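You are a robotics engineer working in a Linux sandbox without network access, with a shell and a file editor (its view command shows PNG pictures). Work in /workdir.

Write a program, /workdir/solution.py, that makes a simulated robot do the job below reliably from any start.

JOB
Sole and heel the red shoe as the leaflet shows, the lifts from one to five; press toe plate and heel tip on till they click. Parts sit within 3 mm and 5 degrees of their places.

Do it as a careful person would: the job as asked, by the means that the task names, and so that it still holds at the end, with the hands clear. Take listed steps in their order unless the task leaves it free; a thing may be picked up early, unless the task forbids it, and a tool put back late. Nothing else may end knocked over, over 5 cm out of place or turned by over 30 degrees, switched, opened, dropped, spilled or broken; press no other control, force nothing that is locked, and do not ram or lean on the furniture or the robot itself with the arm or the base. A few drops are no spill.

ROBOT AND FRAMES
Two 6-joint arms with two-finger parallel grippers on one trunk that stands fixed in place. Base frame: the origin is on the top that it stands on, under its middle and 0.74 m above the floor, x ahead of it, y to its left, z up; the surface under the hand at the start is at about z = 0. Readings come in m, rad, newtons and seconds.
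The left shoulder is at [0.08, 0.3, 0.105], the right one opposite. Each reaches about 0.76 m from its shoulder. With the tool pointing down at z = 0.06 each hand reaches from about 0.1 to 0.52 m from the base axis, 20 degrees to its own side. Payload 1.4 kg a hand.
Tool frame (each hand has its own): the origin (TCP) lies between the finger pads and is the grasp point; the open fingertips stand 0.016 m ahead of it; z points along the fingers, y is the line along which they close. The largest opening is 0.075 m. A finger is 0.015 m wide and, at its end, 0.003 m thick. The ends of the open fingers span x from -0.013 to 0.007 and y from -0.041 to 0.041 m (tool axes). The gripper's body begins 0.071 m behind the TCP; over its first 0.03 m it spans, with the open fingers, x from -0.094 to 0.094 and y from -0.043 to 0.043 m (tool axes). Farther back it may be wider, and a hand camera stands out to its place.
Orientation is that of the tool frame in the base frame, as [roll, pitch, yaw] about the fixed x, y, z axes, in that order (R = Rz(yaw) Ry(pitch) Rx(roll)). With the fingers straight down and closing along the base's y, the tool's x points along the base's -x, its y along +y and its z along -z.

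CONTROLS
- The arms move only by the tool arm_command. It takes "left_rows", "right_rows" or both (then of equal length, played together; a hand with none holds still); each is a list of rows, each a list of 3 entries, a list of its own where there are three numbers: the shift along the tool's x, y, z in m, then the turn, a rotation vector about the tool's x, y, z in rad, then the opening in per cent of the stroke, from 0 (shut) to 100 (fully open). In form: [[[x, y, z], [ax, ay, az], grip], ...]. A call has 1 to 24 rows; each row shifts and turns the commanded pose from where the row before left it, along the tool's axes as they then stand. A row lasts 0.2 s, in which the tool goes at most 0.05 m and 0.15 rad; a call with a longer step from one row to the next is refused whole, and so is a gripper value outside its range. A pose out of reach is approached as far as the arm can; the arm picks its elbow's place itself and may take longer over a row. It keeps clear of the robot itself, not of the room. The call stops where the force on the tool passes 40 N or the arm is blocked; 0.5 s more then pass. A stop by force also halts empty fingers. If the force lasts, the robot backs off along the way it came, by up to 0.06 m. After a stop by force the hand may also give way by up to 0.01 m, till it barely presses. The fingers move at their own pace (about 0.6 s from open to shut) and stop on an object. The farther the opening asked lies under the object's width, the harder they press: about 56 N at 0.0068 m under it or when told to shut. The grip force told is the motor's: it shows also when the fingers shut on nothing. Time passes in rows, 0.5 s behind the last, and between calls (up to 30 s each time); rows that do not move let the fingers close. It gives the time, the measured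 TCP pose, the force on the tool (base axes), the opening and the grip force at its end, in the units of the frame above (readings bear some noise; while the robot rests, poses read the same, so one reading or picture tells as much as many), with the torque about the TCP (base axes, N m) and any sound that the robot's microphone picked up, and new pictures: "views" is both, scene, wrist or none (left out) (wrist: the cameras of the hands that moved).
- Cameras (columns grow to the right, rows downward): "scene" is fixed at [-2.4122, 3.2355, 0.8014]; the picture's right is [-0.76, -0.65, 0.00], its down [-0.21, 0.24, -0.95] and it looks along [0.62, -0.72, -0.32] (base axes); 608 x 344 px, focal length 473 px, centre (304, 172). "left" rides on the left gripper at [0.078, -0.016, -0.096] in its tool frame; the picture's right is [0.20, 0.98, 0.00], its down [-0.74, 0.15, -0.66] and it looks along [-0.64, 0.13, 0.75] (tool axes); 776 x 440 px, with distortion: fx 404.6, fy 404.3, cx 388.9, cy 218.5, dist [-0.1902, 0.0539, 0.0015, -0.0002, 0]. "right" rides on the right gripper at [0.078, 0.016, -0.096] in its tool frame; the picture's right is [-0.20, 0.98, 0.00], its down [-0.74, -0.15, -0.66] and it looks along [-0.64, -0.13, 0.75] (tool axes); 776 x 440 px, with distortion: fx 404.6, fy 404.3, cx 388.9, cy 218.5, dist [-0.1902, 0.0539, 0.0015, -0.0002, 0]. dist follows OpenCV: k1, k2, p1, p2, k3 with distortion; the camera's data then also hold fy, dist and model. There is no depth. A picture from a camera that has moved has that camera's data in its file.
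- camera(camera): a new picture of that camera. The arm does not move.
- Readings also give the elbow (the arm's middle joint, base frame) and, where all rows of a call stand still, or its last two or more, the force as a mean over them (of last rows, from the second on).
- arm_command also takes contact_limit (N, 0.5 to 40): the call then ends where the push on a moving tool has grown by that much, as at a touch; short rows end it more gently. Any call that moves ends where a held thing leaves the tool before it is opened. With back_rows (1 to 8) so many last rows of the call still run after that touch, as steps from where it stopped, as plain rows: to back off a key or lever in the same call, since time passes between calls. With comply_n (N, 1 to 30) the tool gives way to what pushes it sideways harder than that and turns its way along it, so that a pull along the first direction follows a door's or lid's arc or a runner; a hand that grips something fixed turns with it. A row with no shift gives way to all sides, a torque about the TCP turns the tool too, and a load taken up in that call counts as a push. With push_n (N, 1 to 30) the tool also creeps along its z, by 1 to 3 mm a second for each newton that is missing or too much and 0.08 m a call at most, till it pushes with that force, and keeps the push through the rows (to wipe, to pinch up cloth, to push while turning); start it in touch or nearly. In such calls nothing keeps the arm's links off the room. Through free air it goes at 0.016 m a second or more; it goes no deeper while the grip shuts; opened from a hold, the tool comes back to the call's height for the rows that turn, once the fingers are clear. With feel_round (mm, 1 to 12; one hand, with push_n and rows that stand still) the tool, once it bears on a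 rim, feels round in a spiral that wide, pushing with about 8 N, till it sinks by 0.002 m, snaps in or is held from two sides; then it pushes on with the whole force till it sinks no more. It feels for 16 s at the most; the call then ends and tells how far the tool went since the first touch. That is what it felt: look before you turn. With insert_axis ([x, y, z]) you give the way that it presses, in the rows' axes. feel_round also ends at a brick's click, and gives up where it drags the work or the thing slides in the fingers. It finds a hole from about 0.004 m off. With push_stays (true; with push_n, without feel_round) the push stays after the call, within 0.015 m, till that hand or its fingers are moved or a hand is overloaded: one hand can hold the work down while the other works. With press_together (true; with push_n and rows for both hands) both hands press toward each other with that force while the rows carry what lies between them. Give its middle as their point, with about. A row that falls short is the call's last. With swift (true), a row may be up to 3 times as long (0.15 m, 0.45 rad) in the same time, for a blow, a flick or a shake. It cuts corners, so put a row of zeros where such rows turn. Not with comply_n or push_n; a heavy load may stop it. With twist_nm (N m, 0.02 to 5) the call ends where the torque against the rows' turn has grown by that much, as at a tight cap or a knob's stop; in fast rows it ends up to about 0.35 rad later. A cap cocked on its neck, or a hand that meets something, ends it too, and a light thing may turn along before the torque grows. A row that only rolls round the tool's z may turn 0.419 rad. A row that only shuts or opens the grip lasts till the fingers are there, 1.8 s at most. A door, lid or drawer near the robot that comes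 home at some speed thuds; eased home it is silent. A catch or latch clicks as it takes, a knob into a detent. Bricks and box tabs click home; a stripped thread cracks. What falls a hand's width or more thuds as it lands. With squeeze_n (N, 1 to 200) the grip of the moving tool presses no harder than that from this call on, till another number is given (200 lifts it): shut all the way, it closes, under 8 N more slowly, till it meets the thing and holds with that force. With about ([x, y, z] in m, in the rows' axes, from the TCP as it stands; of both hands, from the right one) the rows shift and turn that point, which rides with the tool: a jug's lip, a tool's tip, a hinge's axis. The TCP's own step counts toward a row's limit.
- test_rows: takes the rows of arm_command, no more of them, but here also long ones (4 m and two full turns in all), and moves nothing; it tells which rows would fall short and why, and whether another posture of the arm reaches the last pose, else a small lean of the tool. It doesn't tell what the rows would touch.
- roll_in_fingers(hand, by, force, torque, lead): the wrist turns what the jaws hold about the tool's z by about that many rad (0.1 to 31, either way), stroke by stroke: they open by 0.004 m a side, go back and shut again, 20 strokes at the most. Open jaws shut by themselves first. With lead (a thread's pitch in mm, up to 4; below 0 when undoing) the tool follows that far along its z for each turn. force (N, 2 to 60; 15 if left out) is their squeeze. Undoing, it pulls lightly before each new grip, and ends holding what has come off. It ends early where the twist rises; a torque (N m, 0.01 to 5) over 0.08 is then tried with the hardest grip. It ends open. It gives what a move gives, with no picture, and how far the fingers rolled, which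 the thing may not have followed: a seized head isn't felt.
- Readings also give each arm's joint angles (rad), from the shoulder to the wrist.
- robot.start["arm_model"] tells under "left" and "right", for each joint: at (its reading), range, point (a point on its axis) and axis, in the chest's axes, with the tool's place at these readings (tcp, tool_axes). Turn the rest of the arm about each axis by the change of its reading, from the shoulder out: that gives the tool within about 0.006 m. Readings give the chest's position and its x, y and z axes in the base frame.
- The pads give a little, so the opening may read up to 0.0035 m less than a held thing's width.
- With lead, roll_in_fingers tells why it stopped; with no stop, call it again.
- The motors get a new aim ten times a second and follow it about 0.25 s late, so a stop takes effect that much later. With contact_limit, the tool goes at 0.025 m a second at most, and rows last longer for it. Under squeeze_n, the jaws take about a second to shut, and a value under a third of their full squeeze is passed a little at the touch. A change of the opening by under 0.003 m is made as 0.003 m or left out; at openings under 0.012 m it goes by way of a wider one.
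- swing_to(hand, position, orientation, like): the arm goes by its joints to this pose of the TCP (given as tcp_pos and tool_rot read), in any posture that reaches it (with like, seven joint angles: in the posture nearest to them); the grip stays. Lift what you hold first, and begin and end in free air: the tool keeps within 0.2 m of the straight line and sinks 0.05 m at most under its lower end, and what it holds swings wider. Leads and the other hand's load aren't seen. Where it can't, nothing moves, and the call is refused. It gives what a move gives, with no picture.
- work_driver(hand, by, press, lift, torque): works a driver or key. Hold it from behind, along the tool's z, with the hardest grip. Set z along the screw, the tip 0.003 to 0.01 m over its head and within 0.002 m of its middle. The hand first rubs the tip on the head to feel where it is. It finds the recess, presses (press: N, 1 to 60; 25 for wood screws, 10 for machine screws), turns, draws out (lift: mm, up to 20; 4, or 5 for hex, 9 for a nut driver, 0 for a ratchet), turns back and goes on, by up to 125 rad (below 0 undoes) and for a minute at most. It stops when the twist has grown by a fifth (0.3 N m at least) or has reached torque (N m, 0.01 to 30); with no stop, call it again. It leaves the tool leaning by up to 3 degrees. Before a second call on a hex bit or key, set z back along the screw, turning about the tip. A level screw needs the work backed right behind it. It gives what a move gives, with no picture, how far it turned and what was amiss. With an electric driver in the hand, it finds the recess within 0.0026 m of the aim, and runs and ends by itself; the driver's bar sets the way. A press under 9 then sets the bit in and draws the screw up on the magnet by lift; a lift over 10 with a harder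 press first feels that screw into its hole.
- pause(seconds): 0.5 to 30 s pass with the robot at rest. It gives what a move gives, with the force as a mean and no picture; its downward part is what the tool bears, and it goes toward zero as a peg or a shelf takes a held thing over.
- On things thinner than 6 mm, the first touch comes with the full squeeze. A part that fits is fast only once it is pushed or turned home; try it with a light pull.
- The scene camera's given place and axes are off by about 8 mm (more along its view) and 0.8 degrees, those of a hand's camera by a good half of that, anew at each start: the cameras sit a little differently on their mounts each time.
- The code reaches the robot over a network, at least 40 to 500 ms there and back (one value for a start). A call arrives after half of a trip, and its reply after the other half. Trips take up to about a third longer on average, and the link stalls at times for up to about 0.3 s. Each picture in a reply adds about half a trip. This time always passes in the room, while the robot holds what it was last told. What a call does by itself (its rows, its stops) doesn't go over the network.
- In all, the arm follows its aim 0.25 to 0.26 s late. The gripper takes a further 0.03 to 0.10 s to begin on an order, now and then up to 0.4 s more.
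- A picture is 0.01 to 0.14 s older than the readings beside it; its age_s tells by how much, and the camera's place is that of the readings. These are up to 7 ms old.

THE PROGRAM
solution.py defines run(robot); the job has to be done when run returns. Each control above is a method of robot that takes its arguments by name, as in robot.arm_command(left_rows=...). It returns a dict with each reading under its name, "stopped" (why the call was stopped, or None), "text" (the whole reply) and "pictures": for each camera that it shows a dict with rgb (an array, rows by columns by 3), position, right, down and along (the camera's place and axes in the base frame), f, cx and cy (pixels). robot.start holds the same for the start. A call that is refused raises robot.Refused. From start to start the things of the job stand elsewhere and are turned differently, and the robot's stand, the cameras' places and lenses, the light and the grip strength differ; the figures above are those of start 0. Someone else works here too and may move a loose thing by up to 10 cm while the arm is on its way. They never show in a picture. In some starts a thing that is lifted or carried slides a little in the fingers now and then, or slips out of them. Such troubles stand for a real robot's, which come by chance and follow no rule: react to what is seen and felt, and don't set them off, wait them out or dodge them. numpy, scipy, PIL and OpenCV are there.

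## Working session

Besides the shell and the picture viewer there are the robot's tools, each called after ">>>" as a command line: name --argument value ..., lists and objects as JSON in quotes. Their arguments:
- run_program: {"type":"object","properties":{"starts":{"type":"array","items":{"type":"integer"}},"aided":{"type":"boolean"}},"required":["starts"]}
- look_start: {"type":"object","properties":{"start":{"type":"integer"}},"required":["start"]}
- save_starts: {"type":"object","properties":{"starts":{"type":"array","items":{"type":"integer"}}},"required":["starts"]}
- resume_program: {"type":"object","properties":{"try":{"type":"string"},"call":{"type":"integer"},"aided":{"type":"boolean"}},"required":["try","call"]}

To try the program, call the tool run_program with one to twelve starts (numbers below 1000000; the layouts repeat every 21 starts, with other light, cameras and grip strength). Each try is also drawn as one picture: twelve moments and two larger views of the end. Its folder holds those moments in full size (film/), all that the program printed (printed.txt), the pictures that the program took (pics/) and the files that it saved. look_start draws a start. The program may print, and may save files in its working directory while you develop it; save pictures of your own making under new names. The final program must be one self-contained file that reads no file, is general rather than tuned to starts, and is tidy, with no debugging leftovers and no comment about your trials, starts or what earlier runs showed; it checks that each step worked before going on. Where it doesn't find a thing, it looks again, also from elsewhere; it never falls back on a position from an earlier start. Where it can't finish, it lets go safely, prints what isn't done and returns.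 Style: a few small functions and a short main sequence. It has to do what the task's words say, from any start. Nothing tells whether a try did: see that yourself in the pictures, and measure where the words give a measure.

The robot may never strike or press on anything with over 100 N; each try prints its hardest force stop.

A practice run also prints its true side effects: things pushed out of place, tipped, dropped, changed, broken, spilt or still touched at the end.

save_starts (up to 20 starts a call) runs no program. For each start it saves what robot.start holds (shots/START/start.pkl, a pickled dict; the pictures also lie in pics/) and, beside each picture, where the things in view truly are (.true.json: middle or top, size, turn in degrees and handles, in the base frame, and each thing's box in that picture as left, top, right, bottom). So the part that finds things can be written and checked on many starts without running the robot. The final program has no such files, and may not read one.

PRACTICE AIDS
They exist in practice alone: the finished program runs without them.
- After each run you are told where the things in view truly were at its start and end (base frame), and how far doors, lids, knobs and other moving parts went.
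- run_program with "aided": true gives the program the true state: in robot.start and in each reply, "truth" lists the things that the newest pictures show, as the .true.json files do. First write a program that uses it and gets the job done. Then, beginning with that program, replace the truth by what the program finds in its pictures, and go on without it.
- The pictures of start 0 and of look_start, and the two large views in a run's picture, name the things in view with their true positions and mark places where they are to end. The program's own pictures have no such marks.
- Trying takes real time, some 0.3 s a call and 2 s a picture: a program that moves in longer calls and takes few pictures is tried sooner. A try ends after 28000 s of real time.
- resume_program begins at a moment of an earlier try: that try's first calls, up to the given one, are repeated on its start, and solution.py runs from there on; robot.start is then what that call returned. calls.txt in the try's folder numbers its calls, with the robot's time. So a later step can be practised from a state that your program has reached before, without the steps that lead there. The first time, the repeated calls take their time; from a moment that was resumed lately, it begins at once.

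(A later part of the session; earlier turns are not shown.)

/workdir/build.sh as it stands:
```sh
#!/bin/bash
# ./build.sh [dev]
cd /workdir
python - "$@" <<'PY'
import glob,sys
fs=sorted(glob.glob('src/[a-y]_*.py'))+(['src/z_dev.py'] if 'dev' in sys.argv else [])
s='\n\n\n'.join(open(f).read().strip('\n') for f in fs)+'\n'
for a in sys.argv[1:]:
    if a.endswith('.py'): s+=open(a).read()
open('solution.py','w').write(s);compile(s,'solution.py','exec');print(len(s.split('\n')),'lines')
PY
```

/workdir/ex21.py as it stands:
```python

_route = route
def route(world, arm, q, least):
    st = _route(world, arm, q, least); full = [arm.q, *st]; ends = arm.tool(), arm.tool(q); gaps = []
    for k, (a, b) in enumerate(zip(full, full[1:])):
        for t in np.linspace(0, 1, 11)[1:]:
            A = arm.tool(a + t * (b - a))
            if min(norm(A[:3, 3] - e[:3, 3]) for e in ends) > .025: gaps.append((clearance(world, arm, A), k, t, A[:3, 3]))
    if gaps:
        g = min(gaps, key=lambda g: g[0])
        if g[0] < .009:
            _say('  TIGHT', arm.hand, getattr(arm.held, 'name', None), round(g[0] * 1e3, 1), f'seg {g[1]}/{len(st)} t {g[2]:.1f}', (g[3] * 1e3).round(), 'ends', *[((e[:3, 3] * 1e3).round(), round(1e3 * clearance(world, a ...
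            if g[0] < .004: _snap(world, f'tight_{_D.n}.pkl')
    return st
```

```bash
cd /workdir && rm -rf old_src13 && cp -r src old_src13 && ./build.sh dev ex21.py
```

```text
1959 lines
```

>>> run_program --starts '[146,149,150,151,152,153,154,155,156,158,159,160]' --aided true

```text
start 146: the program ran to its end; ended at 806 s after 596 calls; force stops 0; side effects: none; picture: runs/085_start146/film.png
truly, at the start (base frame, m): leather sole middle [0.372, 0.345, 0.04], turned -92.0 degrees; parts board middle [0.313, 0.348, 0.027], turned -92.0 degrees; leaflet middle [0.598, 0.223, 0.133], turned -83.0 degrees; parts board middle [0.249, -0.103, 0.01], turned -75.0 degrees
truly, at the end (base frame, m): leather sole middle [0.339, 0.115, 0.139], turned -90.0 degrees; heel lift middle [0.341, 0.2, 0.127], turned -90.0 degrees; heel lift middle [0.341, 0.199, 0.133], turned -90.0 degrees; heel lift middle [0.341, 0.198, 0.139], turned -90.0 degrees; heel lift middle [0.341, 0.198, 0.145], turned -90.0 degrees; heel lift middle [0.341, 0.197, 0.151], turned -90.0 degrees; toe plate middle [0.336, 0.014, 0.16], turned -90.0 degrees; rubber heel tip middle [0.341, 0.196, 0.158], turned -90.0 degrees; parts board middle [0.313, 0.348, 0.027], turned -92.0 degrees; parts board middle [0.248, -0.103, 0.01], turned -75.0 degrees; leaflet middle [0.598, 0.223, 0.133], turned -83.0 degrees
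cpu 104

start 149: the program ran to its end; ended at 883 s after 614 calls; force stops 0; side effects: none; picture: runs/085_start149/film.png
truly, at the start (base frame, m): leather sole middle [0.393, 0.405, 0.04], turned -102.0 degrees; heel lift middle [0.44, -0.192, 0.023], turned -98.0 degrees; heel lift middle [0.368, -0.09, 0.023], turned -98.0 degrees; heel lift middle [0.536, -0.113, 0.023], turned -98.0 degrees; heel lift middle [0.355, -0.183, 0.023], turned -98.0 degrees; heel lift middle [0.452, -0.103, 0.023], turned -98.0 degrees; rubber heel tip middle [0.524, -0.206, 0.023], turned -98.0 degrees; parts board middle [0.335, 0.418, 0.027], turned -102.0 degrees; parts board middle [0.445, -0.151, 0.01], turned -98.0 degrees; leaflet middle [0.612, 0.226, 0.133], turned -89.0 degrees
truly, at the end (base frame, m): leather sole middle [0.339, 0.115, 0.139], turned -90.0 degrees; heel lift middle [0.341, 0.199, 0.127], turned -90.0 degrees; heel lift middle [0.341, 0.199, 0.133], turned -90.0 degrees; heel lift middle [0.341, 0.198, 0.139], turned -90.0 degrees; heel lift middle [0.341, 0.198, 0.145], turned -89.0 degrees; heel lift middle [0.341, 0.197, 0.151], turned -90.0 degrees; toe plate middle [0.336, 0.014, 0.16], turned -90.0 degrees; rubber heel tip middle [0.341, 0.196, 0.158], turned -90.0 degrees; parts board middle [0.335, 0.418, 0.027], turned -102.0 degrees; parts board middle [0.445, -0.151, 0.01], turned -98.0 degrees; leaflet middle [0.612, 0.226, 0.133], turned -89.0 degrees
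cpu 138

start 150: the program ran to its end; ended at 926 s after 736 calls; force stops 0; side effects: none; picture: runs/085_start150/film.png
truly, at the start (base frame, m): leather sole middle [0.376, 0.371, 0.04], turned -111.0 degrees; heel lift middle [0.439, -0.162, 0.023], turned -122.0 degrees; heel lift middle [0.366, -0.119, 0.023], turned -122.0 degrees; rubber heel tip middle [0.389, -0.242, 0.023], turned -122.0 degrees; parts board middle [0.321, 0.392, 0.027], turned -111.0 degrees; leaflet middle [0.599, 0.28, 0.133], turned -89.0 degrees; parts board middle [0.341, -0.159, 0.01], turned -122.0 degrees
truly, at the end (base frame, m): leather sole middle [0.339, 0.115, 0.139], turned -90.0 degrees; heel lift middle [0.341, 0.2, 0.127], turned -90.0 degrees; heel lift middle [0.341, 0.199, 0.133], turned -90.0 degrees; heel lift middle [0.341, 0.198, 0.139], turned -90.0 degrees; heel lift middle [0.341, 0.198, 0.145], turned -90.0 degrees; heel lift middle [0.341, 0.197, 0.151], turned -90.0 degrees; toe plate middle [0.336, 0.014, 0.16], turned -90.0 degrees; rubber heel tip middle [0.341, 0.196, 0.158], turned -89.0 degrees; parts board middle [0.321, 0.392, 0.027], turned -111.0 degrees; parts board middle [0.341, -0.159, 0.01], turned -122.0 degrees; leaflet middle [0.599, 0.28, 0.133], turned -89.0 degrees
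The lift 4 slipped from the fingers.
cpu 195

start 151: the program ran to its end; ended at 807 s after 682 calls; force stops 0; side effects: none; picture: runs/085_start151/film.png
truly, at the start (base frame, m): cork filler middle [0.255, 0.349, 0.022], turned -99.0 degrees; leather sole middle [0.37, 0.385, 0.04], turned -99.0 degrees; heel lift middle [0.362, -0.167, 0.023], turned -91.0 degrees; heel lift middle [0.279, -0.073, 0.023], turned -91.0 degrees; heel lift middle [0.449, -0.078, 0.023], turned -91.0 degrees; heel lift middle [0.276, -0.166, 0.023], turned -91.0 degrees; heel lift middle [0.364, -0.077, 0.023], turned -91.0 degrees; rubber heel tip middle [0.446, -0.171, 0.023], turned -91.0 degrees; parts board middle [0.311, 0.394, 0.027], turned -99.0 degrees; parts board middle [0.362, -0.125, 0.01], turned -91.0 degrees; leaflet middle [0.621, 0.104, 0.133], turned -92.0 degrees
truly, at the end (base frame, m): leather sole middle [0.339, 0.115, 0.139], turned -90.0 degrees; heel lift middle [0.341, 0.2, 0.127], turned -90.0 degrees; heel lift middle [0.341, 0.199, 0.133], turned -90.0 degrees; heel lift middle [0.341, 0.198, 0.139], turned -90.0 degrees; heel lift middle [0.341, 0.198, 0.145], turned -90.0 degrees; heel lift middle [0.341, 0.197, 0.151], turned -90.0 degrees; toe plate middle [0.336, 0.014, 0.16], turned -90.0 degrees; rubber heel tip middle [0.341, 0.196, 0.159], turned -87.0 degrees; parts board middle [0.311, 0.394, 0.027], turned -99.0 degrees; parts board middle [0.362, -0.125, 0.01], turned -91.0 degrees
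The lift 1 is not where it was.
The lift 2 slipped from the fingers.
cpu 149

start 152: the program ran to its end; ended at 1002 s after 733 calls; force stops 0; side effects: none; picture: runs/085_start152/film.png
truly, at the start (base frame, m): cork filler middle [0.235, 0.298, 0.022], turned -88.0 degrees; leather sole middle [0.341, 0.355, 0.04], turned -88.0 degrees; heel lift middle [0.156, -0.049, 0.023], turned -96.0 degrees; heel lift middle [0.145, -0.142, 0.023], turned -96.0 degrees; rubber heel tip middle [0.314, -0.162, 0.023], turned -96.0 degrees; leaflet middle [0.547, 0.242, 0.133], turned -89.0 degrees; parts board middle [0.283, 0.353, 0.027], turned -88.0 degrees; parts board middle [0.235, -0.108, 0.01], turned -96.0 degrees
truly, at the end (base frame, m): leather sole middle [0.339, 0.115, 0.139], turned -90.0 degrees; heel lift middle [0.341, 0.199, 0.127], turned -90.0 degrees; heel lift middle [0.341, 0.198, 0.133], turned -90.0 degrees; heel lift middle [0.341, 0.198, 0.139], turned -89.0 degrees; heel lift middle [0.341, 0.197, 0.145], turned -90.0 degrees; heel lift middle [0.341, 0.197, 0.151], turned -89.0 degrees; toe plate middle [0.336, 0.014, 0.16], turned -90.0 degrees; rubber heel tip middle [0.341, 0.196, 0.158], turned -89.0 degrees; parts board middle [0.283, 0.353, 0.027], turned -88.0 degrees; parts board middle [0.235, -0.108, 0.01], turned -96.0 degrees; leaflet middle [0.547, 0.242, 0.133], turned -89.0 degrees
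The toe plate slipped from the fingers.
The toe plate is not where it was.
cpu 187

start 153: the program ran to its end; ended at 838 s after 586 calls; force stops 0; side effects: none; picture: runs/085_start153/film.png
truly, at the start (base frame, m): leather sole middle [0.346, 0.394, 0.04], turned -75.0 degrees; rubber heel tip middle [0.36, -0.127, 0.023], turned -73.0 degrees; parts board middle [0.289, 0.378, 0.027], turned -75.0 degrees; leaflet middle [0.571, 0.149, 0.133], turned -94.0 degrees; parts board middle [0.265, -0.11, 0.01], turned -73.0 degrees
truly, at the end (base frame, m): leather sole middle [0.339, 0.115, 0.139], turned -90.0 degrees; heel lift middle [0.341, 0.199, 0.127], turned -90.0 degrees; heel lift middle [0.341, 0.198, 0.133], turned -90.0 degrees; heel lift middle [0.341, 0.198, 0.139], turned -90.0 degrees; heel lift middle [0.341, 0.198, 0.145], turned -90.0 degrees; heel lift middle [0.341, 0.197, 0.151], turned -90.0 degrees; toe plate middle [0.336, 0.014, 0.16], turned -90.0 degrees; rubber heel tip middle [0.341, 0.196, 0.158], turned -90.0 degrees; parts board middle [0.289, 0.378, 0.027], turned -75.0 degrees; parts board middle [0.265, -0.11, 0.01], turned -73.0 degrees; leaflet middle [0.571, 0.149, 0.133], turned -94.0 degrees
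cpu 111

start 154: the program ran to its end; ended at 810 s after 651 calls; force stops 0; side effects: none; picture: runs/085_start154/film.png
truly, at the start (base frame, m): leather sole middle [0.372, 0.407, 0.04], turned -93.0 degrees; leaflet middle [0.562, 0.273, 0.133], turned -89.0 degrees; parts board middle [0.313, 0.41, 0.027], turned -93.0 degrees; parts board middle [0.21, -0.084, 0.01], turned -84.0 degrees
truly, at the end (base frame, m): leather sole middle [0.289, 0.115, 0.139], turned -90.0 degrees; heel lift middle [0.291, 0.199, 0.127], turned -90.0 degrees; heel lift middle [0.291, 0.199, 0.133], turned -90.0 degrees; heel lift middle [0.291, 0.198, 0.139], turned -90.0 degrees; heel lift middle [0.291, 0.198, 0.145], turned -90.0 degrees; heel lift middle [0.291, 0.197, 0.151], turned -90.0 degrees; toe plate middle [0.286, 0.014, 0.16], turned -90.0 degrees; rubber heel tip middle [0.291, 0.196, 0.158], turned -90.0 degrees; parts board middle [0.313, 0.41, 0.027], turned -93.0 degrees; parts board middle [0.21, -0.084, 0.01], turned -84.0 degrees; leaflet middle [0.562, 0.273, 0.133], turned -89.0 degrees
cpu 134

start 155: the program ran to its end; ended at 972 s after 640 calls; force stops 0; side effects: none; picture: runs/085_start155/film.png
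truly, at the start (base frame, m): shank middle [0.316, 0.48, 0.039], turned -95.0 degrees; cork filler middle [0.308, 0.374, 0.022], turned -95.0 degrees; leather sole middle [0.42, 0.419, 0.04], turned -95.0 degrees; heel lift middle [0.36, -0.153, 0.023], turned -78.0 degrees; heel lift middle [0.425, -0.047, 0.023], turned -78.0 degrees; rubber heel tip middle [0.444, -0.139, 0.023], turned -78.0 degrees; parts board middle [0.361, 0.424, 0.027], turned -95.0 degrees; leaflet middle [0.61, 0.225, 0.133], turned -88.0 degrees; parts board middle [0.351, -0.112, 0.01], turned -78.0 degrees
truly, at the end (base frame, m): leather sole middle [0.339, 0.115, 0.139], turned -90.0 degrees; heel lift middle [0.341, 0.2, 0.127], turned -90.0 degrees; heel lift middle [0.341, 0.199, 0.133], turned -90.0 degrees; heel lift middle [0.341, 0.199, 0.139], turned -90.0 degrees; heel lift middle [0.341, 0.198, 0.145], turned -90.0 degrees; heel lift middle [0.341, 0.197, 0.151], turned -89.0 degrees; toe plate middle [0.336, 0.014, 0.16], turned -90.0 degrees; rubber heel tip middle [0.341, 0.196, 0.158], turned -90.0 degrees; parts board middle [0.361, 0.424, 0.027], turned -95.0 degrees; parts board middle [0.351, -0.112, 0.01], turned -78.0 degrees; leaflet middle [0.61, 0.225, 0.133], turned -88.0 degrees
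cpu 111

start 156: the program ran to its end; ended at 1146 s after 759 calls; force stops 0; side effects: none; picture: runs/085_start156/film.png
truly, at the start (base frame, m): shank middle [0.328, 0.467, 0.039], turned -95.0 degrees; cork filler middle [0.319, 0.361, 0.022], turned -95.0 degrees; leather sole middle [0.432, 0.405, 0.04], turned -95.0 degrees; heel lift middle [0.368, -0.203, 0.023], turned -75.0 degrees; heel lift middle [0.426, -0.093, 0.023], turned -75.0 degrees; rubber heel tip middle [0.451, -0.184, 0.023], turned -75.0 degrees; parts board middle [0.373, 0.41, 0.027], turned -95.0 degrees; parts board middle [0.357, -0.163, 0.01], turned -75.0 degrees; leaflet middle [0.62, 0.254, 0.133], turned -90.0 degrees
truly, at the end (base frame, m): leather sole middle [0.339, 0.115, 0.139], turned -90.0 degrees; heel lift middle [0.341, 0.2, 0.127], turned -90.0 degrees; heel lift middle [0.341, 0.199, 0.133], turned -90.0 degrees; heel lift middle [0.341, 0.199, 0.139], turned -90.0 degrees; heel lift middle [0.341, 0.198, 0.145], turned -90.0 degrees; heel lift middle [0.341, 0.197, 0.151], turned -90.0 degrees; toe plate middle [0.336, 0.014, 0.16], turned -90.0 degrees; rubber heel tip middle [0.341, 0.196, 0.158], turned -90.0 degrees; parts board middle [0.373, 0.41, 0.027], turned -95.0 degrees; parts board middle [0.357, -0.163, 0.01], turned -75.0 degrees; leaflet middle [0.62, 0.254, 0.133], turned -90.0 degrees
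The lift 5 is not where it was.
cpu 160

start 158: the program ran to its end; ended at 914 s after 608 calls; force stops 0; side effects: none; picture: runs/085_start158/film.png
truly, at the start (base frame, m): leather sole middle [0.385, 0.421, 0.04], turned -82.0 degrees; heel lift middle [0.168, -0.073, 0.023], turned -101.0 degrees; heel lift middle [0.335, -0.107, 0.023], turned -101.0 degrees; heel lift middle [0.15, -0.165, 0.023], turned -101.0 degrees; heel lift middle [0.251, -0.092, 0.023], turned -101.0 degrees; parts board middle [0.326, 0.413, 0.027], turned -82.0 degrees; leaflet middle [0.609, 0.173, 0.133], turned -90.0 degrees; parts board middle [0.242, -0.139, 0.01], turned -101.0 degrees
truly, at the end (base frame, m): leather sole middle [0.339, 0.115, 0.139], turned -90.0 degrees; heel lift middle [0.341, 0.2, 0.127], turned -90.0 degrees; heel lift middle [0.341, 0.199, 0.133], turned -90.0 degrees; heel lift middle [0.341, 0.198, 0.139], turned -90.0 degrees; heel lift middle [0.341, 0.198, 0.145], turned -90.0 degrees; heel lift middle [0.341, 0.197, 0.151], turned -90.0 degrees; toe plate middle [0.336, 0.014, 0.16], turned -90.0 degrees; rubber heel tip middle [0.341, 0.196, 0.158], turned -90.0 degrees; parts board middle [0.326, 0.413, 0.027], turned -82.0 degrees; parts board middle [0.242, -0.139, 0.01], turned -101.0 degrees; leaflet middle [0.609, 0.173, 0.133], turned -90.0 degrees
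cpu 105

start 159: the program ran to its end; ended at 1117 s after 808 calls; force stops 0; side effects: none; picture: runs/085_start159/film.png
truly, at the start (base frame, m): leather sole middle [0.342, 0.417, 0.04], turned -100.0 degrees; heel lift middle [0.436, -0.186, 0.023], turned -72.0 degrees; heel lift middle [0.328, -0.125, 0.023], turned -72.0 degrees; heel lift middle [0.49, -0.074, 0.023], turned -72.0 degrees; heel lift middle [0.356, -0.214, 0.023], turned -72.0 degrees; heel lift middle [0.409, -0.101, 0.023], turned -72.0 degrees; rubber heel tip middle [0.518, -0.164, 0.023], turned -72.0 degrees; leaflet middle [0.558, 0.222, 0.133], turned -96.0 degrees; parts board middle [0.284, 0.427, 0.027], turned -100.0 degrees; parts board middle [0.424, -0.147, 0.01], turned -72.0 degrees
truly, at the end (base frame, m): leather sole middle [0.339, 0.115, 0.139], turned -90.0 degrees; heel lift middle [0.341, 0.2, 0.127], turned -90.0 degrees; heel lift middle [0.341, 0.199, 0.133], turned -90.0 degrees; heel lift middle [0.341, 0.199, 0.139], turned -90.0 degrees; heel lift middle [0.341, 0.198, 0.145], turned -90.0 degrees; heel lift middle [0.341, 0.197, 0.151], turned -90.0 degrees; toe plate middle [0.336, 0.014, 0.16], turned -90.0 degrees; rubber heel tip middle [0.341, 0.196, 0.158], turned -90.0 degrees; parts board middle [0.282, 0.427, 0.027], turned -100.0 degrees; parts board middle [0.424, -0.147, 0.01], turned -72.0 degrees; leaflet middle [0.558, 0.222, 0.133], turned -96.0 degrees
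The toe plate slipped from the fingers.
Something is in the hand's way at the toe plate.
cpu 210

start 160: the program ran to its end; ended at 980 s after 663 calls; force stops 0; side effects: none; picture: runs/085_start160/film.png
truly, at the start (base frame, m): cork filler middle [0.315, 0.312, 0.022], turned -62.0 degrees; leather sole middle [0.384, 0.41, 0.04], turned -62.0 degrees; heel lift middle [0.227, -0.194, 0.023], turned -92.0 degrees; heel lift middle [0.146, -0.1, 0.023], turned -92.0 degrees; heel lift middle [0.316, -0.107, 0.023], turned -92.0 degrees; heel lift middle [0.142, -0.193, 0.023], turned -92.0 degrees; heel lift middle [0.231, -0.105, 0.023], turned -92.0 degrees; toe plate middle [0.344, 0.259, 0.022], turned -62.0 degrees; parts board middle [0.332, 0.382, 0.027], turned -62.0 degrees; leaflet middle [0.622, 0.236, 0.133], turned -88.0 degrees; parts board middle [0.229, -0.153, 0.01], turned -92.0 degrees
truly, at the end (base frame, m): leather sole middle [0.339, 0.115, 0.139], turned -90.0 degrees; heel lift middle [0.341, 0.2, 0.127], turned -90.0 degrees; heel lift middle [0.341, 0.199, 0.133], turned -90.0 degrees; heel lift middle [0.341, 0.198, 0.139], turned -90.0 degrees; heel lift middle [0.341, 0.198, 0.145], turned -90.0 degrees; heel lift middle [0.341, 0.197, 0.151], turned -90.0 degrees; toe plate middle [0.336, 0.014, 0.16], turned -90.0 degrees; rubber heel tip middle [0.341, 0.196, 0.158], turned -90.0 degrees; parts board middle [0.332, 0.382, 0.027], turned -62.0 degrees; parts board middle [0.229, -0.153, 0.01], turned -92.0 degrees; leaflet middle [0.622, 0.236, 0.133], turned -88.0 degrees
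The lift 3 is not where it was.
cpu 141
```

```bash
cd /workdir; for d in runs/085_start*; do echo "== ${d#runs/}"; grep -a ">>>>\|NO GRIP\|\] rake\|sweep\|press_on\|thread -> False\|confirm -> None\|settle -> False\|settle -> None\|turn_over\|TIGHT\|passed its limit" $d/log.txt | grep -av "cpu" | cut -c1-150 | head -14; grep -a "inspected" $d/log.txt | awk '{print}' | sed 's/.*inspected //' | cut -c1-130 | grep -a "shank\|cork\|heel tip\|toe"; done
```

```text
== 085_start146
shank 0.9265426443886932 [ 0.1  0.   0.1 -0.   0.1 -0. ] [ 0.7 -0.4  0.4] yaw 0 tilt 0
cork filler 0.7216409804301994 [ 0.  -0.   0.2  0.1 -0.  -0.1] [0.1 0.4 0.4] yaw 0 tilt 0
toe plate 0 [ 0.  0.  0. -0.  0. -0.] 
toe plate 0.7601772037104335 [-0.2  0.5  0.1 -0.1  0.1  0.1] [ 0.2 -0.4  0.2] yaw 0 tilt 0
heel tip 0.8709767265980086 [-0.5 -0.5 -0.1  0.1 -0.  -0.2] [ 0.6 -0.4  0.7] yaw 0 tilt 0
== 085_start149
[96 138s]    confirm -> None
[359 511s]   TIGHT right lift 3 2.9 seg 2/4 t 0.3 [159. -39. 254.] ends (array([ 531., -115.,   58.]), 17) (array([198., 100.,  59.]), 22)
[564 797s]   TIGHT right heel tip 6.6 seg 2/4 t 0.1 [140. -72. 250.] ends (array([ 522., -208.,   59.]), 15) (array([200., 100.,  63.]), 14)
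shank 0.9250557168742511 [ 0.  -0.2  0.   0.  -0.   0. ] [-0.3 -0.4  0.4] yaw 0 tilt 0
cork filler 0.7255150344853551 [-0.1  0.3  0.4  0.2 -0.   0.2] [ 0.1 -0.6  0.4] yaw 0 tilt 0
toe plate 0 [-0. -0. -0. -0. -0.  0.] 
toe plate 0.6679412698084464 [-0.8  1.   0.2 -0.2  0.   0.1] [ 0.2 -0.4  0.2] yaw 0 tilt 0
heel tip 0.7163488674435263 [-0.2 -0.4 -0.1  0.1 -0.  -0.3] [ 0.6 -0.4  0.7] yaw 0 tilt 0
== 085_start150
[92 116s]    confirm -> None
>>>> The lift 4 slipped from the fingers.
[614 757s]   TIGHT right lift 5 7.4 seg 2/4 t 0.1 [142. -73. 247.] ends (array([ 355., -120.,   54.]), 16) (array([200., 120.,  57.]), 11)
[623 775s]   TIGHT right None 8.8 seg 0/4 t 0.9 [202. 119.  66.] ends (array([202., 119.,  39.]), 9) (array([ 251., -302.,  216.]), 114)
[684 847s]   TIGHT right heel tip 6.5 seg 2/4 t 0.1 [142. -73. 247.] ends (array([ 380., -244.,   55.]), 15) (array([200., 119.,  58.]), 11)
[693 865s]   TIGHT right None 8.7 seg 0/4 t 0.9 [202. 121.  64.] ends (array([201., 121.,  37.]), 9) (array([ 251., -302.,  216.]), 114)
[710 892s]   TIGHT left heel tip 8.4 seg 0/4 t 0.9 [203. 120.  63.] ends (array([203., 120.,  36.]), 8) (array([329., 194., 195.]), 17)
shank 0.9207854347223927 [-0.1 -0.4  0.1 -0.  -0.1 -0.2] [-0.3 -0.4  0.4] yaw 0 tilt 0
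cork filler 0.8757636041818239 [ 0.2  0.6  0.3  0.  -0.   0.3] [0.1 0.4 0.4] yaw 0 tilt 0
toe plate 0 [-0.  0.  0. -0. -0. -0.] 
toe plate 0.8680060358682636 [-0.1  0.  -0.1 -0.   0.  -0. ] [ 0.2 -0.4  0.2] yaw 0 tilt 0
heel tip 0.8875329894417927 [-0.2  0.1  0.1  0.  -0.1  0.1] [ 0.6 -0.4  0.7] yaw 1 tilt 0
== 085_start151
>>>> The lift 1 is not where it was.
>>>> The lift 2 slipped from the fingers.
shank 0.8705838706613466 [ 0.1 -0.3 -0.   0.  -0.1 -0.2] [ 0.7 -0.4  0.4] yaw 0 tilt 0
cork filler 0.7065765438091637 [-0.3 -0.   0.3  0.2 -0.  -0.1] [ 0.1 -0.6  0.4] yaw 0 tilt 0
toe plate 0 [ 0. -0.  0.  0.  0. -0.] 
toe plate 0.8034167450547398 [-0.4  0.7  0.2 -0.1  0.  -0.1] [ 0.2 -0.4  0.2] yaw 0 tilt 0
heel tip 0.8471814895540902 [-1.2 -1.   0.5  4.1  1.2  1.5] [ 0.6 -0.4  1.7] yaw 3 tilt 3
heel tip 0.8396596041234179 [-1.2 -1.   0.6  4.2  1.   0.8] [ 0.6 -0.4  1.7] yaw 3 tilt 3
heel tip 0.7480763168893968 [-0.4  0.3  0.3  0.   0.2 -0.4] [ 0.6 -0.4  1.7] yaw 3 tilt 3
== 085_start152
>>>> The toe plate slipped from the fingers.
>>>> The toe plate is not where it was.
[339 456s]   TIGHT right lift 1 -2.9 seg 2/4 t 0.3 [147. -32. 248.] ends (array([ 217., -150.,   58.]), 17) (array([181.,  99.,  58.]), 13)
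[392 533s]   TIGHT right None 6.1 seg 2/3 t 0.6 [146. -58. 142.] ends (array([132., -70., 108.]), 30) (array([143., -49.,  85.]), 3)
[406 549s]   TIGHT right lift 2 3.6 seg 0/4 t 0.3 [145. -56. 138.] ends (array([143., -49.,  87.]), 2) (array([181., 100.,  57.]), 12)
[472 638s]   TIGHT right lift 3 -2.8 seg 2/4 t 0.3 [147. -33. 248.] ends (array([311., -68.,  56.]), 11) (array([181.,  99.,  58.]), 13)
[539 734s]   TIGHT right lift 4 -2.8 seg 2/4 t 0.3 [147. -32. 248.] ends (array([ 133., -143.,   58.]), 18) (array([180., 100.,  58.]), 13)
[608 829s]   TIGHT right lift 5 -2.5 seg 2/4 t 0.3 [147. -32. 248.] ends (array([226., -59.,  58.]), 13) (array([181.,  99.,  58.]), 12)
[677 920s]   TIGHT right heel tip -3.1 seg 2/4 t 0.3 [147. -32. 248.] ends (array([ 303., -160.,   56.]), 14) (array([181., 100.,  58.]), 12)
shank 0.9080888377126427 [ 0.3 -0.5  0.1  0.   0.1 -0.6] [-0.3 -0.4  0.4] yaw 0 tilt 0
cork filler 0.757011964036086 [-0.5  0.3  0.2  0.1 -0.1  0.1] [-0.9 -0.6  0.4] yaw 0 tilt 0
toe plate 0 [-0.  0. -0. -0.  0. -0.] [ 0.2 -0.4  0.2] yaw 0 tilt 0
toe plate 0.8158658745846917 [-0.1  0.3  0.  -0.1  0.   0.1] [ 0.2 -0.4  0.2] yaw 0 tilt 0
heel tip 0.7814934043580765 [-0.3 -0.5 -0.1  0.1  0.1 -0.7] [ 0.6 -0.4  0.7] yaw 1 tilt 0
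== 085_start153
shank 0.9202271525532674 [ 0.3 -0.2  0.1  0.   0.1 -0.2] [-0.3 -0.4  0.4] yaw 0 tilt 0
cork filler 0.765276534470491 [ 0.2 -0.   0.   0.1 -0.   0. ] [0.1 0.4 0.4] yaw 0 tilt 0
toe plate 0 [ 0.  0.  0. -0. -0.  0.] [ 0.2 -0.4  0.2] yaw 0 tilt 0
toe plate 0.866250610213629 [-0.3  0.5  0.1 -0.1  0.   0.1] [ 0.2 -0.4  0.2] yaw 0 tilt 0
heel tip 0.7302565864240391 [-0.1 -0.1  0.1  0.1  0.1 -0.2] [ 0.6 -0.4  0.7] yaw 0 tilt 0
== 085_start154
[245 282s]   TIGHT right lift 1 -3.0 seg 2/4 t 0.4 [157.   4. 253.] ends (array([ 213., -122.,   58.]), 17) (array([161., 139.,  59.]), 9)
[254 302s]   TIGHT right None -1.9 seg 1/4 t 0.6 [158.   5. 245.] ends (array([161., 140.,  40.]), 8) (array([ 258., -292.,  220.]), 122)
[457 547s]   TIGHT right lift 4 -2.7 seg 2/4 t 0.4 [152. -12. 238.] ends (array([ 130., -135.,   58.]), 17) (array([161.,  99.,  58.]), 4)
[466 565s]   TIGHT right None -2.3 seg 1/4 t 0.6 [158.   5. 244.] ends (array([162.,  99.,  38.]), 5) (array([ 258., -292.,  221.]), 123)
[595 723s]   TIGHT right heel tip -2.5 seg 2/4 t 0.4 [155.   3. 253.] ends (array([ 300., -116.,   58.]), 14) (array([159., 100.,  60.]), 5)
[604 743s]   TIGHT right None -2.0 seg 1/4 t 0.6 [157.   6. 244.] ends (array([162., 100.,  38.]), 3) (array([ 258., -292.,  221.]), 122)
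shank 0.9258945685926686 [-0.2 -0.2  0.1 -0.  -0.1 -0.2] [-0.3 -0.4  0.4] yaw 0 tilt 0
cork filler 0.7603238542160909 [-0.1 -0.4  0.   0.1 -0.  -0.1] [ 0.1 -0.6  0.4] yaw 0 tilt 0
toe plate 0 [ 0.  0. -0.  0.  0. -0.] 
toe plate 0.7919429588333909 [-0.2  0.1 -0.1 -0.1  0.1 -0. ] [ 0.2 -0.4  0.2] yaw 0 tilt 0
heel tip 0.9308523670064333 [-0.1 -0.4 -0.1  0.1  0.  -0.3] [ 0.6 -0.4  0.7] yaw 0 tilt 0
== 085_start155
[322 460s]   TIGHT right lift 2 0.3 seg 2/4 t 0.3 [155. -20. 261.] ends (array([265., -81.,  56.]), 11) (array([200.,  99.,  57.]), 13)
[385 566s]   TIGHT right lift 3 1.0 seg 2/4 t 0.3 [156. -20. 261.] ends (array([432., -48.,  56.]), 14) (array([200.,  99.,  58.]), 12)
[500 753s]   TIGHT right None 6.3 seg 2/3 t 0.7 [335. -74. 108.] ends (array([ 320., -105.,   93.]), 13) (array([348., -67.,  85.]), 1)
shank 0.9181817822268649 [ 0.1 -0.4  0.   0.   0.   0. ] [ 0.7 -0.4  0.4] yaw 0 tilt 0
cork filler 0.77312606341631 [-0.2  0.4  0.2  0.  -0.   0.1] [0.1 0.4 0.4] yaw 0 tilt 0
toe plate 0 [-0.  0.  0.  0.  0. -0.] [ 0.2 -0.4  0.2] yaw 0 tilt 0
toe plate 0.8408611667285072 [ 0.3 -0.2 -0.1 -0.1  0.   0. ] [ 0.2 -0.4  0.2] yaw 0 tilt 0
heel tip 0.8788002775274766 [-0.2 -0.5 -0.1  0.1  0.1 -0.3] [ 0.6 -0.4  0.7] yaw 0 tilt 0
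== 085_start156
[89 130s]   TIGHT left None 7.8 seg 2/3 t 0.7 [186.  92.  97.] ends (array([152., 111., 101.]), 46) (array([182.,  95.,  68.]), 6)
[103 148s]   TIGHT left shank 8.9 seg 0/3 t 0.4 [185.  91.  97.] ends (array([182.,  93.,  72.]), 11) (array([358., 158., 203.]), 17)
[362 530s]    confirm -> None
>>>> The lift 5 is not where it was.
shank 0.9031397905585417 [ 0.  -0.2  0.   0.  -0.1 -0.4] [ 0.7 -0.4  0.4] yaw 0 tilt 0
cork filler 0.7186930395120491 [-0.2  0.1  0.4  0.2 -0.1 -0.2] [ 0.1 -0.6  0.4] yaw 0 tilt 0
toe plate 0 [ 0. -0. -0. -0. -0.  0.] 
toe plate 0.7316038383961482 [-0.4  0.1 -0.1 -0.   0.   0.2] [ 0.2 -0.4  0.2] yaw 0 tilt 0
heel tip 0.8432240350818697 [ 0.  -0.5 -0.2  0.2  0.1  0. ] [ 0.6 -0.4  0.7] yaw 0 tilt 0
== 085_start158
shank 0.925276346329477 [ 0.1 -0.2  0.1  0.   0.1 -0.1] [-0.3 -0.4  0.4] yaw 0 tilt 0
cork filler 0.7357310817793116 [-0.3  0.1  0.1  0.1 -0.1 -0. ] [-0.9  0.4  0.4] yaw 0 tilt 0
toe plate 0 [ 0.  0. -0. -0. -0. -0.] 
toe plate 0.79326284354284 [-0.4  0.7  0.2 -0.2  0.1  0. ] [ 0.2 -0.4  0.2] yaw 0 tilt 0
heel tip 0.7859593631731333 [-0.3 -0.4 -0.1  0.1  0.  -0.2] [ 0.6 -0.4  0.7] yaw 0 tilt 0
== 085_start159
>>>> The toe plate slipped from the fingers.
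[227 276s]   NO GRIP [ 294.2  309.     7.7    0.1   -0.  -156.7]
[227 276s] rake toe plate~
>>>> Something is in the hand's way at the toe plate.
[270 362s]   NO GRIP [ 291.9  308.7    8.1    0.3   -0.  -155.9]
[270 362s] rake toe plate~
[315 446s] turn_over left
[412 582s]   TIGHT right lift 1 -2.8 seg 2/4 t 0.3 [146. -30. 251.] ends (array([ 428., -183.,   59.]), 18) (array([181.,  99.,  60.]), 13)
[479 670s]   TIGHT right lift 2 -2.8 seg 2/4 t 0.3 [146. -29. 251.] ends (array([ 316., -123.,   56.]), 17) (array([180., 100.,  58.]), 14)
[542 760s]   TIGHT right lift 3 -2.3 seg 2/4 t 0.3 [147. -29. 251.] ends (array([481., -70.,  58.]), 17) (array([180.,  99.,  59.]), 14)
[681 942s]   TIGHT right lift 5 -2.9 seg 2/4 t 0.3 [146. -29. 250.] ends (array([401., -96.,  56.]), 16) (array([182.,  99.,  58.]), 12)
[754 1036s]   TIGHT right heel tip -4.2 seg 2/4 t 0.3 [146. -29. 251.] ends (array([ 512., -159.,   59.]), 18) (array([182., 100.,  59.]), 12)
shank 0.9016726771965285 [-0.1  0.   0.1 -0.  -0.1 -0.3] [-0.3 -0.4  0.4] yaw 0 tilt 0
cork filler 0.715177155702422 [-0.4 -0.6  0.1  0.3 -0.  -0.2] [-0.9 -0.6  0.4] yaw 0 tilt 0
toe plate 0 [-0.  0. -0. -0. -0.  0.] 
toe plate 0.6964511878946757 [-0.  -0.1 -0.2 -0.1  0.1 -0.1] [ 0.2 -0.4  0.2] yaw 0 tilt 0
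heel tip 0.8577345256815817 [-0.3 -0.6 -0.2  0.1 -0.1 -0. ] [ 0.6 -0.4  0.7] yaw 0 tilt 0
== 085_start160
[144 209s]   TIGHT left None 5.2 seg 2/4 t 0.6 [333. 259. 141.] ends (array([255., 235., 117.]), 21) (array([336., 259.,  81.]), 5)
[292 417s]   TIGHT right lift 2 4.4 seg 3/5 t 0.3 [154. -39. 246.] ends (array([135., -98.,  58.]), 19) (array([180.,  99.,  58.]), 16)
>>>> The lift 3 is not where it was.
[402 587s]   TIGHT right None 3.6 seg 2/4 t 0.4 [153. -35. 225.] ends (array([170.,  -4.,  85.]), 36) (array([157.,  17.,  64.]), 13)
shank 0.908530312728033 [ 0.3 -0.3  0.   0.   0.1  0.2] [-0.3 -0.4  0.4] yaw 1 tilt 0
cork filler 0.765433526506309 [ 0.2 -0.3  0.1  0.2 -0.   0.4] [ 0.1 -0.6  0.4] yaw 1 tilt 0
toe plate 0 [-0.  0. -0. -0. -0.  0.] 
toe plate 0.836291102223511 [-0.4  0.4  0.1 -0.1  0.  -0.1] [ 0.2 -0.4  0.2] yaw 0 tilt 0
heel tip 0.8412535161682686 [-0.6 -0.6 -0.1  0.2 -0.  -0.2] [ 0.6 -0.4  0.7] yaw 0 tilt 0
```

```bash
cd /workdir && n=$(grep -an "insert heel tip" runs/085_start151/log.txt | head -1 | cut -d: -f1); tail -n +$n runs/085_start151/log.txt | cut -c1-190
```

```text
[647 766s] insert heel tip
[649 771s]     check 0.89/0.8 True [-0.2 -0.7 -4.   0.  -2.9 -3.4]
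[649 771s]   held 0.89/0.8 moved [-0.4 -0.7 -4.  -0.1 -2.8 -3.2] w 0.0517
[649 771s]   look l shoe:0.61/0.6/0.6 loc [ 0.9 -0.3 -0.2] F [-4.1  1.6 -2.4]  seat [ 0.3 -4.4 20.2 -0.3 -3.1 -2.9] T[ 0.6 -5.4 21.7] yaw 1 tilt 0
[651 774s]   held 0.80/0.8 moved [-0.3 -0.1  0.1  0.   0.1  0.2] w 0.0536
[651 774s]   look l shoe:0.61/0.5/0.6 loc [ 0.5  0.4 -0.1] F [-2.1  0.6 -1.1]  seat [-0.7  1.3  9.   0.2  0.3  0.1] T[ 0.6  0.6 10.7] yaw 4 tilt 3
[653 775s]   look l shoe:0.61/0.5/0.6 loc [ 0.6  0.2 -0.1] F [-0.2 -0.3 -0.4]  seat [-0.9  1.3  8.9  0.3  0.3  0.1] T[ 0.6  0.6 10.7] yaw 4 tilt 3
[653 775s] thread heel tip
[655 777s]   look l shoe:0.60/0.5/0.6 loc [ 0.6  0.6 -0. ] F [ 2.8 -0.7  1.5]  seat [-0.9  0.5  5.5  0.   0.4  0. ] T[-0.4 -0.4  6.7] yaw 4 tilt 3
[657 778s]   look l shoe:0.59/0.5/0.6 loc [ 0.8  0.5 -0. ] F [ 2.4 -1.4  2.6]  seat [-0.2 -0.6  5.   0.   0.1 -0. ] T[ 0.6 -1.4  5.7] yaw 3 tilt 3
[659 780s]   look l shoe:0.59/0.5/0.6 loc [0.8 0.3 0. ] F [-1.   0.6 -2. ]  seat [-0.1 -0.2  5.3  0.1  0.  -0. ] T[ 0.6 -1.4  6.7] yaw 3 tilt 3
[661 781s]   look l shoe:0.57/0.5/0.6 loc [ 0.2  0.6 -0.1] F [ 2.1 -0.6  6. ]  seat [-0.7  0.4  1.   0.1  0.1  0. ] T[ 0.6 -0.4  2.7] yaw 4 tilt 3
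[663 786s]    !! None ['heard: snap']
[664 788s]    thread -> True
[664 788s] let_go left
[667 792s]    advance -> True
[667 792s] inspect toe plate
[668 792s]     check 0.00/0.0 False [-0. -0. -0. -0. -0.  0.]
[668 792s]   inspected toe plate 0 [ 0. -0.  0.  0.  0. -0.] 
[670 795s]   look l shoe:0.75/0.7/1.4 loc [ 0.3 -0.3 -0.2] F [-1.7  1.8 -3.5] 
[670 795s] inspect toe plate
[671 795s]     check 0.80/0.8 False [-0.4  0.7  0.2 -0.1  0.  -0.1]
[671 795s]   inspected toe plate 0.8034167450547398 [-0.4  0.7  0.2 -0.1  0.  -0.1] [ 0.2 -0.4  0.2] yaw 0 tilt 0
[671 795s] inspect heel tip
[672 795s]     check 0.85/0.6 True [-1.2 -1.   0.5  4.1  1.2  1.5]
[672 795s]   inspected heel tip 0.8471814895540902 [-1.2 -1.   0.5  4.1  1.2  1.5] [ 0.6 -0.4  1.7] yaw 3 tilt 3
[674 797s]   look l shoe:0.75/0.7/1.4 loc [ 0.2 -0.4  0.1] F [ 2.6 -2.8  3.5] 
[674 797s] inspect heel tip
[675 797s]     check 0.84/0.5 True [-1.2 -1.   0.6  4.2  1.   0.8]
[675 797s]   inspected heel tip 0.8396596041234179 [-1.2 -1.   0.6  4.2  1.   0.8] [ 0.6 -0.4  1.7] yaw 3 tilt 3
[677 800s]   look l shoe:0.65/0.4/1.3 heelt:0.81/0.5/0.7 loc [-0.1  0.1  0.4] F [ 2.2 -3.2  3.2] 
[677 800s] inspect heel tip
[678 800s]     check 0.75/1.0 False [-0.4  0.3  0.3  0.   0.2 -0.4]
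[678 800s]   inspected heel tip 0.7480763168893968 [-0.4  0.3  0.3  0.   0.2 -0.4] [ 0.6 -0.4  1.7] yaw 3 tilt 3
[678 800s] recover
>>>> cpu 149
```

```bash
cd /workdir && cat src/b_shape.py | sed -n 95,275p
```

```text
def inset(outline, by):
    outline = np.array(outline)
    inward = unit(np.roll(outline, -1, 0) - outline) @ [[0, 1], [-1, 0]]
    both = inward + np.roll(inward, 1, 0)
    return outline + by * both / (both * inward).sum(1, keepdims=True)


def footings(points):
    """The directions of the edges on which a flat thing with these points can stand."""
    ways = np.c_[np.cos(np.arange(360) * DEG), np.sin(np.arange(360) * DEG)]
    heights = ((points - points.mean(0)) @ ways.T).max(0)
    lowest = np.min([np.roll(heights, k) for k in range(-25, 26)], axis=0)
    return ways[(heights == lowest) & (heights < 2 * heights.min())]


def heel_outline(back, half):
    side = np.array(HEEL) * (38 - back, half) + (back, 0)
    return np.r_[side * (1, -1), side[::-1]]


def boxes(*spans):
    """A shape of boxes, each given by its spans along x, y and z."""
    shape = Shape()
    for span in spans:
        shape.solid(list(product(*span)))
    return shape


def shoe_shape():
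    shape, welt = boxes(((-6, 120), (-43, 40), (-119, -108))), draped(WELT, 0)
    shape.line(welt).line(welt - (0, 0, 3.85), wall=1)
    for hollow in strip(15, 123.9, 8.8, 4.6), POCKET:
        shape.line(draped(hollow, 0)).line(draped(hollow, -3.8), wall=-1)
    for (pins, foot, top, radius), side in product([(HEEL_PINS, 4, 36, 1.95), (TOE_PINS, 37, 41, 1.45)], (1, -1)):
        for x, y in pins:
            shape.line([(x, y, foot), (x, y, top)], radius=radius * side, owner=1)
    for x, y in product((3.9, 110.1), (-32.5, 29.5)):
        shape.ring(x, y, -106.8, 4.95, owner=2)
    for top in sections(welt - (0, 0, 1)):
        shape.solid(np.r_[top, np.c_[top[:, :2], np.interp(top[:, 0], (80, 150, 208), (-62, -15, 12))]])
    return shape.solid([(30 + 20 * np.cos(a), 20 * np.sin(a), z) for a, z in product(range(6), (-60, -103))])


PINS = boxes(*[((x - r, x + r), (y - r, y + r), span)
               for pins, r, span in [(HEEL_PINS, 2, (0, 39)), (TOE_PINS, 1.4, (33, 43))] for x, y in pins])
TRUNK = boxes(((-55, 55), (-55, 55), (0, 80)), ((-25, 25), (-25, 25), (0, 600)),
              *[((60 - x, 60 + x), (side - y, side + y), (0, z))
                for side in (-300, 300) for x, y, z in [(48, 45, 135), (38, 100, 15)]])
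BACKDROP = Shape().solid([(x, y, z) for (x, z), y in product([(445, 0), (580, 270), (750, 0)], (-20, 900))])
SOLE_BOARD = boxes(((-130, 130), (-115, 115), (0, 8)), ((-100, -60), (43, 77), (0, 20)), ((34, 84), (39, 80), (0, 54)),
                   ((-103, -90), (-67, -33), (0, 20)), ((-7, -1), (-67, -33), (0, 54)), ((38, 64), (-63, -37), (0, 20)),
                   ((104, 118), (-64, -36), (0, 20)))
HEEL_BOARD = boxes(((-88, 88), (-125, 125), (0, 8)),
                   *[((x - 17, x + 17), (y - 13, y + 13), (0, 20)) for x, y in product((-46, 46), (-85, 0, 85))])


def finger_shape(width):
    """The outlines of the fingers and the solids of the gripper, in the tool's frame."""
    shape, half = Shape(), width / MM / 2
    for side in 1, -1:
        def place(corners):
            return [(x, side * (y + half), z) for x, y, z in corners]
        shape.line(place([(7.2, 20.6, -42.4), (7.1, 7.62, -11), (7, 2.82, 16.05), (7, 0, 16.05), (-3.8, 0, 16),
                          (-16.9, 0.07, 1.8), (-50.8, 2.45, -35.2)]), gap=1.5)
        tip, waist, root = ([(x, y, z) for x, y in product((7, back), sides)] for back, sides, z in
                            [(-3.8, (0, 2.8), 16), (-28.6, (1, 7.6), -11), (-66, (2, 24), -50)])
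        shape.solid(place(tip + waist)).solid(place(waist + root)).solid(place(product((7, -94), (2, 25), (-48, -62))))
        shape.solid(place(product((-5, 9), (-half - 25, 27), (-80, -64))))
    return shape.solid(list(product((-94, 7), (-45, 45), (-100, -71))))


@lru_cache
def hand_points(width):
    """Points all over the hand with its motor and camera, in the tool's frame, and the room that each one needs."""
    body = boxes(((-94, 12), (-45, 45), (-100, -62)), ((-75, 28), (-28, 28), (-190, -100)),
                 ((60, 100), (-38, 38), (-130, -84)))
    solids = finger_shape(width).solids[:-1] + body.solids
    points = np.concatenate([np.linspace(a, b, 13) for _, _, corners in solids for a, b in combinations(corners, 2)])
    cells = (points / np.where(points[:, 2:] > 0, 0.002, 0.009)).round()
    points = points[np.unique(np.c_[cells, points[:, 2] > 0], axis=0, return_index=True)[1]]
    return points, np.interp(points[:, 2], (-0.05, 0.005), (0.005, 0.0015))


Grip = namedtuple("Grip", "pose hold width")


class Part:
    """A part of the kit. Its frame lies on its underside, at the first of its holds.

    floor: the height of the underside over the welt once it is seated.
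    holds: places in the shoe's frame where it can be pinched, and whether across the shoe. It is set by the first.
    entry, rim: how far over its seat it meets its pins, and then a rim or further pins.
    colour: the logarithms of red over green, blue over green, and green.
    home: its board and its place on that.
    faint: how much less of its outline needs to show where it is expected. Cork hardly stands out from wood.
    other: the same part lying the other way up. The side of the one on its face is -1.
    """

    def __init__(self, name, outline, thick, floor, holes, holds, entry, rim, colour, home, clicks=False, other=None):
        self.name, self.colour, self.clicks, self.across = name, np.array(colour), clicks, holds[0][2]
        self.thick, self.floor, self.entry, self.rim = thick * MM, floor * MM, entry * MM, rim * MM
        self.side, self.black, self.faint = -1 if other else 1, colour[2] < 3.3, 0.15 * (name == "cork filler")

        def underside(x, y):
            return np.array([x, y, self.side * rise(x) + floor]) * MM

        self.seat, self.spare = pose(underside(*holds[0][:2])), (1.8 if clicks else 1.3) * MM
        shape, top = Shape(), draped(outline, floor + thick, self.side)
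        shape.line(top, wall=-1 if self.black else 0, slant=-0.2).line(top - (0, 0, thick), wall=1)
        for x, y in holes:
            shape.ring(x, y, underside(x, y)[2] / MM + thick, 2.15 if clicks else 2.5)
        for corners in sections(top):
            shape.solid(np.r_[corners, corners - (0, 0, thick)])
        self.shape = Shape().add(shape, inv(self.seat))
        self.face = apply(inv(self.seat), draped(inset(outline, 3), floor + thick, self.side) * MM)
        self.pins = np.array([underside(x, y) - self.seat[:3, 3] for x, y in holes]).reshape(-1, 3)
        self.foot, self.radius = -self.shape.points[:, 2].min(), norm(self.shape.points, axis=1).max()
        heel, toe = top[:, 0].min(), top[:, 0].max()
        self.lying = self.resting(0, np.arctan((rise(toe) - rise(heel)) / (heel - BENDS[1] if other else toe - BENDS[0])))
        self.standing = [self.resting(-y * np.pi / 2, x * np.pi / 2) for x, y in footings(self.shape.points[:, :2])]
        self.board, self.home = home[0], pose((home[1] * MM, home[2] * MM, BLOCK_HEIGHT + self.foot))
        self.holds = [self.pinch(inv(self.seat) @ level(underside(x, y), np.pi if across else np.pi / 2))
                      for x, y, across in holds]
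        self.other = other or Part(name, np.array(outline)[::-1] * (1, -1), thick, -floor - thick, [(x, -y) for x, y in holes],
                                   [(x, -y, across) for x, y, across in holds], entry, rim, colour, home, clicks, self)

    def resting(self, roll, pitch):
        """Its pose on the table when it is tipped by these angles."""
        T = pose(turn=(roll, pitch, 0))
        return up(-apply(T, self.shape.points)[:, 2].min()) @ T

    def overturned(self):
        """Where the frame of its other side lies."""
        return inv(self.seat) @ pose(turn=(np.pi, 0, 0)) @ self.other.seat

    def pinch(self, frame):
        """Centre a frame between fingers that close along its y; give it with the width there."""
        points = apply(inv(frame), self.shape.points)
        sides = points[np.abs(points[:, 0]) < 5 * MM, 1]
        return frame @ pose((0, (sides.min() + sides.max()) / 2, 0)), np.ptp(sides)

    def pointed(self, hold):
        """Whether a hold is by sharp corners, which need a deep bite."""
        return self.name == "toe plate" and hold > 0

    def grip(self, lean, cant=0, hold=0, turn=0):
        """The tool's pose in the part's frame. As a rule the fingers' lower corners end just above the underside."""
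        (frame, width), spare = self.holds[hold], -3 * MM if self.pointed(hold) else self.spare
        corner = np.array([np.interp(lean, (-0.25, 0.25), (-2, 5)), 0, 16]) * MM
        T = frame @ level((0, 0, 0), turn) @ pose(turn=(cant, 0, 0)) @ pointing(0, lean) @ pose(-corner)
        x, _, z = apply(self.seat @ T, np.array([(7, 0, 16), (-3.8, 0, 16)]) * MM).T
        over = z - self.side * rise(x / MM) * MM - self.floor
        return Grip(up(spare - over.min() - abs(np.tan(cant)) * width / 2) @ T, frame, width)

    def setting_grips(self):
        """The grips in which it can be set, the best first."""
        return [self.grip((-lean if self.across else lean) * DEG) for lean in (15, 18, 21, 24, 28, 32, 12)]


def heel_part(name, back, half, thick, floor, holes, colour, home):
    holds = [((38 + back) / 2, 0, False), (30, 0, True), (17, 0, True)]
    return Part(name, heel_outline(back, half), thick, floor, holes, holds, 39.3 - floor, 2, colour, (HEEL_BOARD, *home),
                clicks=not holes)


SHANK = Part("shank", strip(16.1, 122.8, 8, 3.8), 3.45, -3.8, HEEL_PINS[1:], [(58, 0, True), (90, 0, True), (33, 0, True)],
             43.1, 3.8, (-0.03, 0.04, 4.95), (SOLE_BOARD, -65.3, -49.6))
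CORK = Part("cork filler", inset(POCKET, 1.2), 3.65, -3.8, [], [(155, -3, False), (142, -2, True)],
            3.8, 3.8, (0.39, -0.56, 4.6), (SOLE_BOARD, 52.5, -49.3))
SOLE = Part("sole", inset(WELT, -0.5), 4.87, 0.15, HEEL_PINS + TOE_PINS, [(58, 1.2, True), (33, 0.6, True), (86, 0, True)],
            39.2, 8, (0.27, -0.4, 5.05), (SOLE_BOARD, -35, 63.4))
TOE_PLATE = Part("toe plate", TOE, 4.05, 5.15, TOE_PINS, [(193, -6, False), (182, -5, True)],
                 4, 0, (0.26, -1.4, 4.55), (SOLE_BOARD, 112.8, -49.6), clicks=True)
LIFTS = [heel_part("lift 1", -23, 25, 5.9, 5.15, HEEL_PINS, (0.63, -0.56, 3.9), (42.3, 0)),
         heel_part("lift 2", -21.7, 23.8, 5.9, 11.15, HEEL_PINS, (0.1, -0.19, 5.26), (-49.3, -85.5)),
         heel_part("lift 3", -20.5, 22.6, 5.9, 17.2, HEEL_PINS, (1.24, -0.17, 3.75), (-49.6, 85)),
         heel_part("lift 4", -19.4, 21.65, 5.9, 23.2, HEEL_PINS, (0.32, -0.49, 4.88), (43.3, -85.3)),
         heel_part("lift 5", -18.1, 20.4, 5.9, 29.25, HEEL_PINS, (0.02, -0.02, 4.7), (-48.6, 0))]
HEEL_TIP = heel_part("heel tip", -17.1, 19.2, 6.35, 35.4, [], (0.06, 0.1, 2.95), (44, 85.2))
HEEL_PARTS = [*LIFTS, HEEL_TIP]
PARTS = [SHANK, CORK, SOLE, TOE_PLATE, *HEEL_PARTS]
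```

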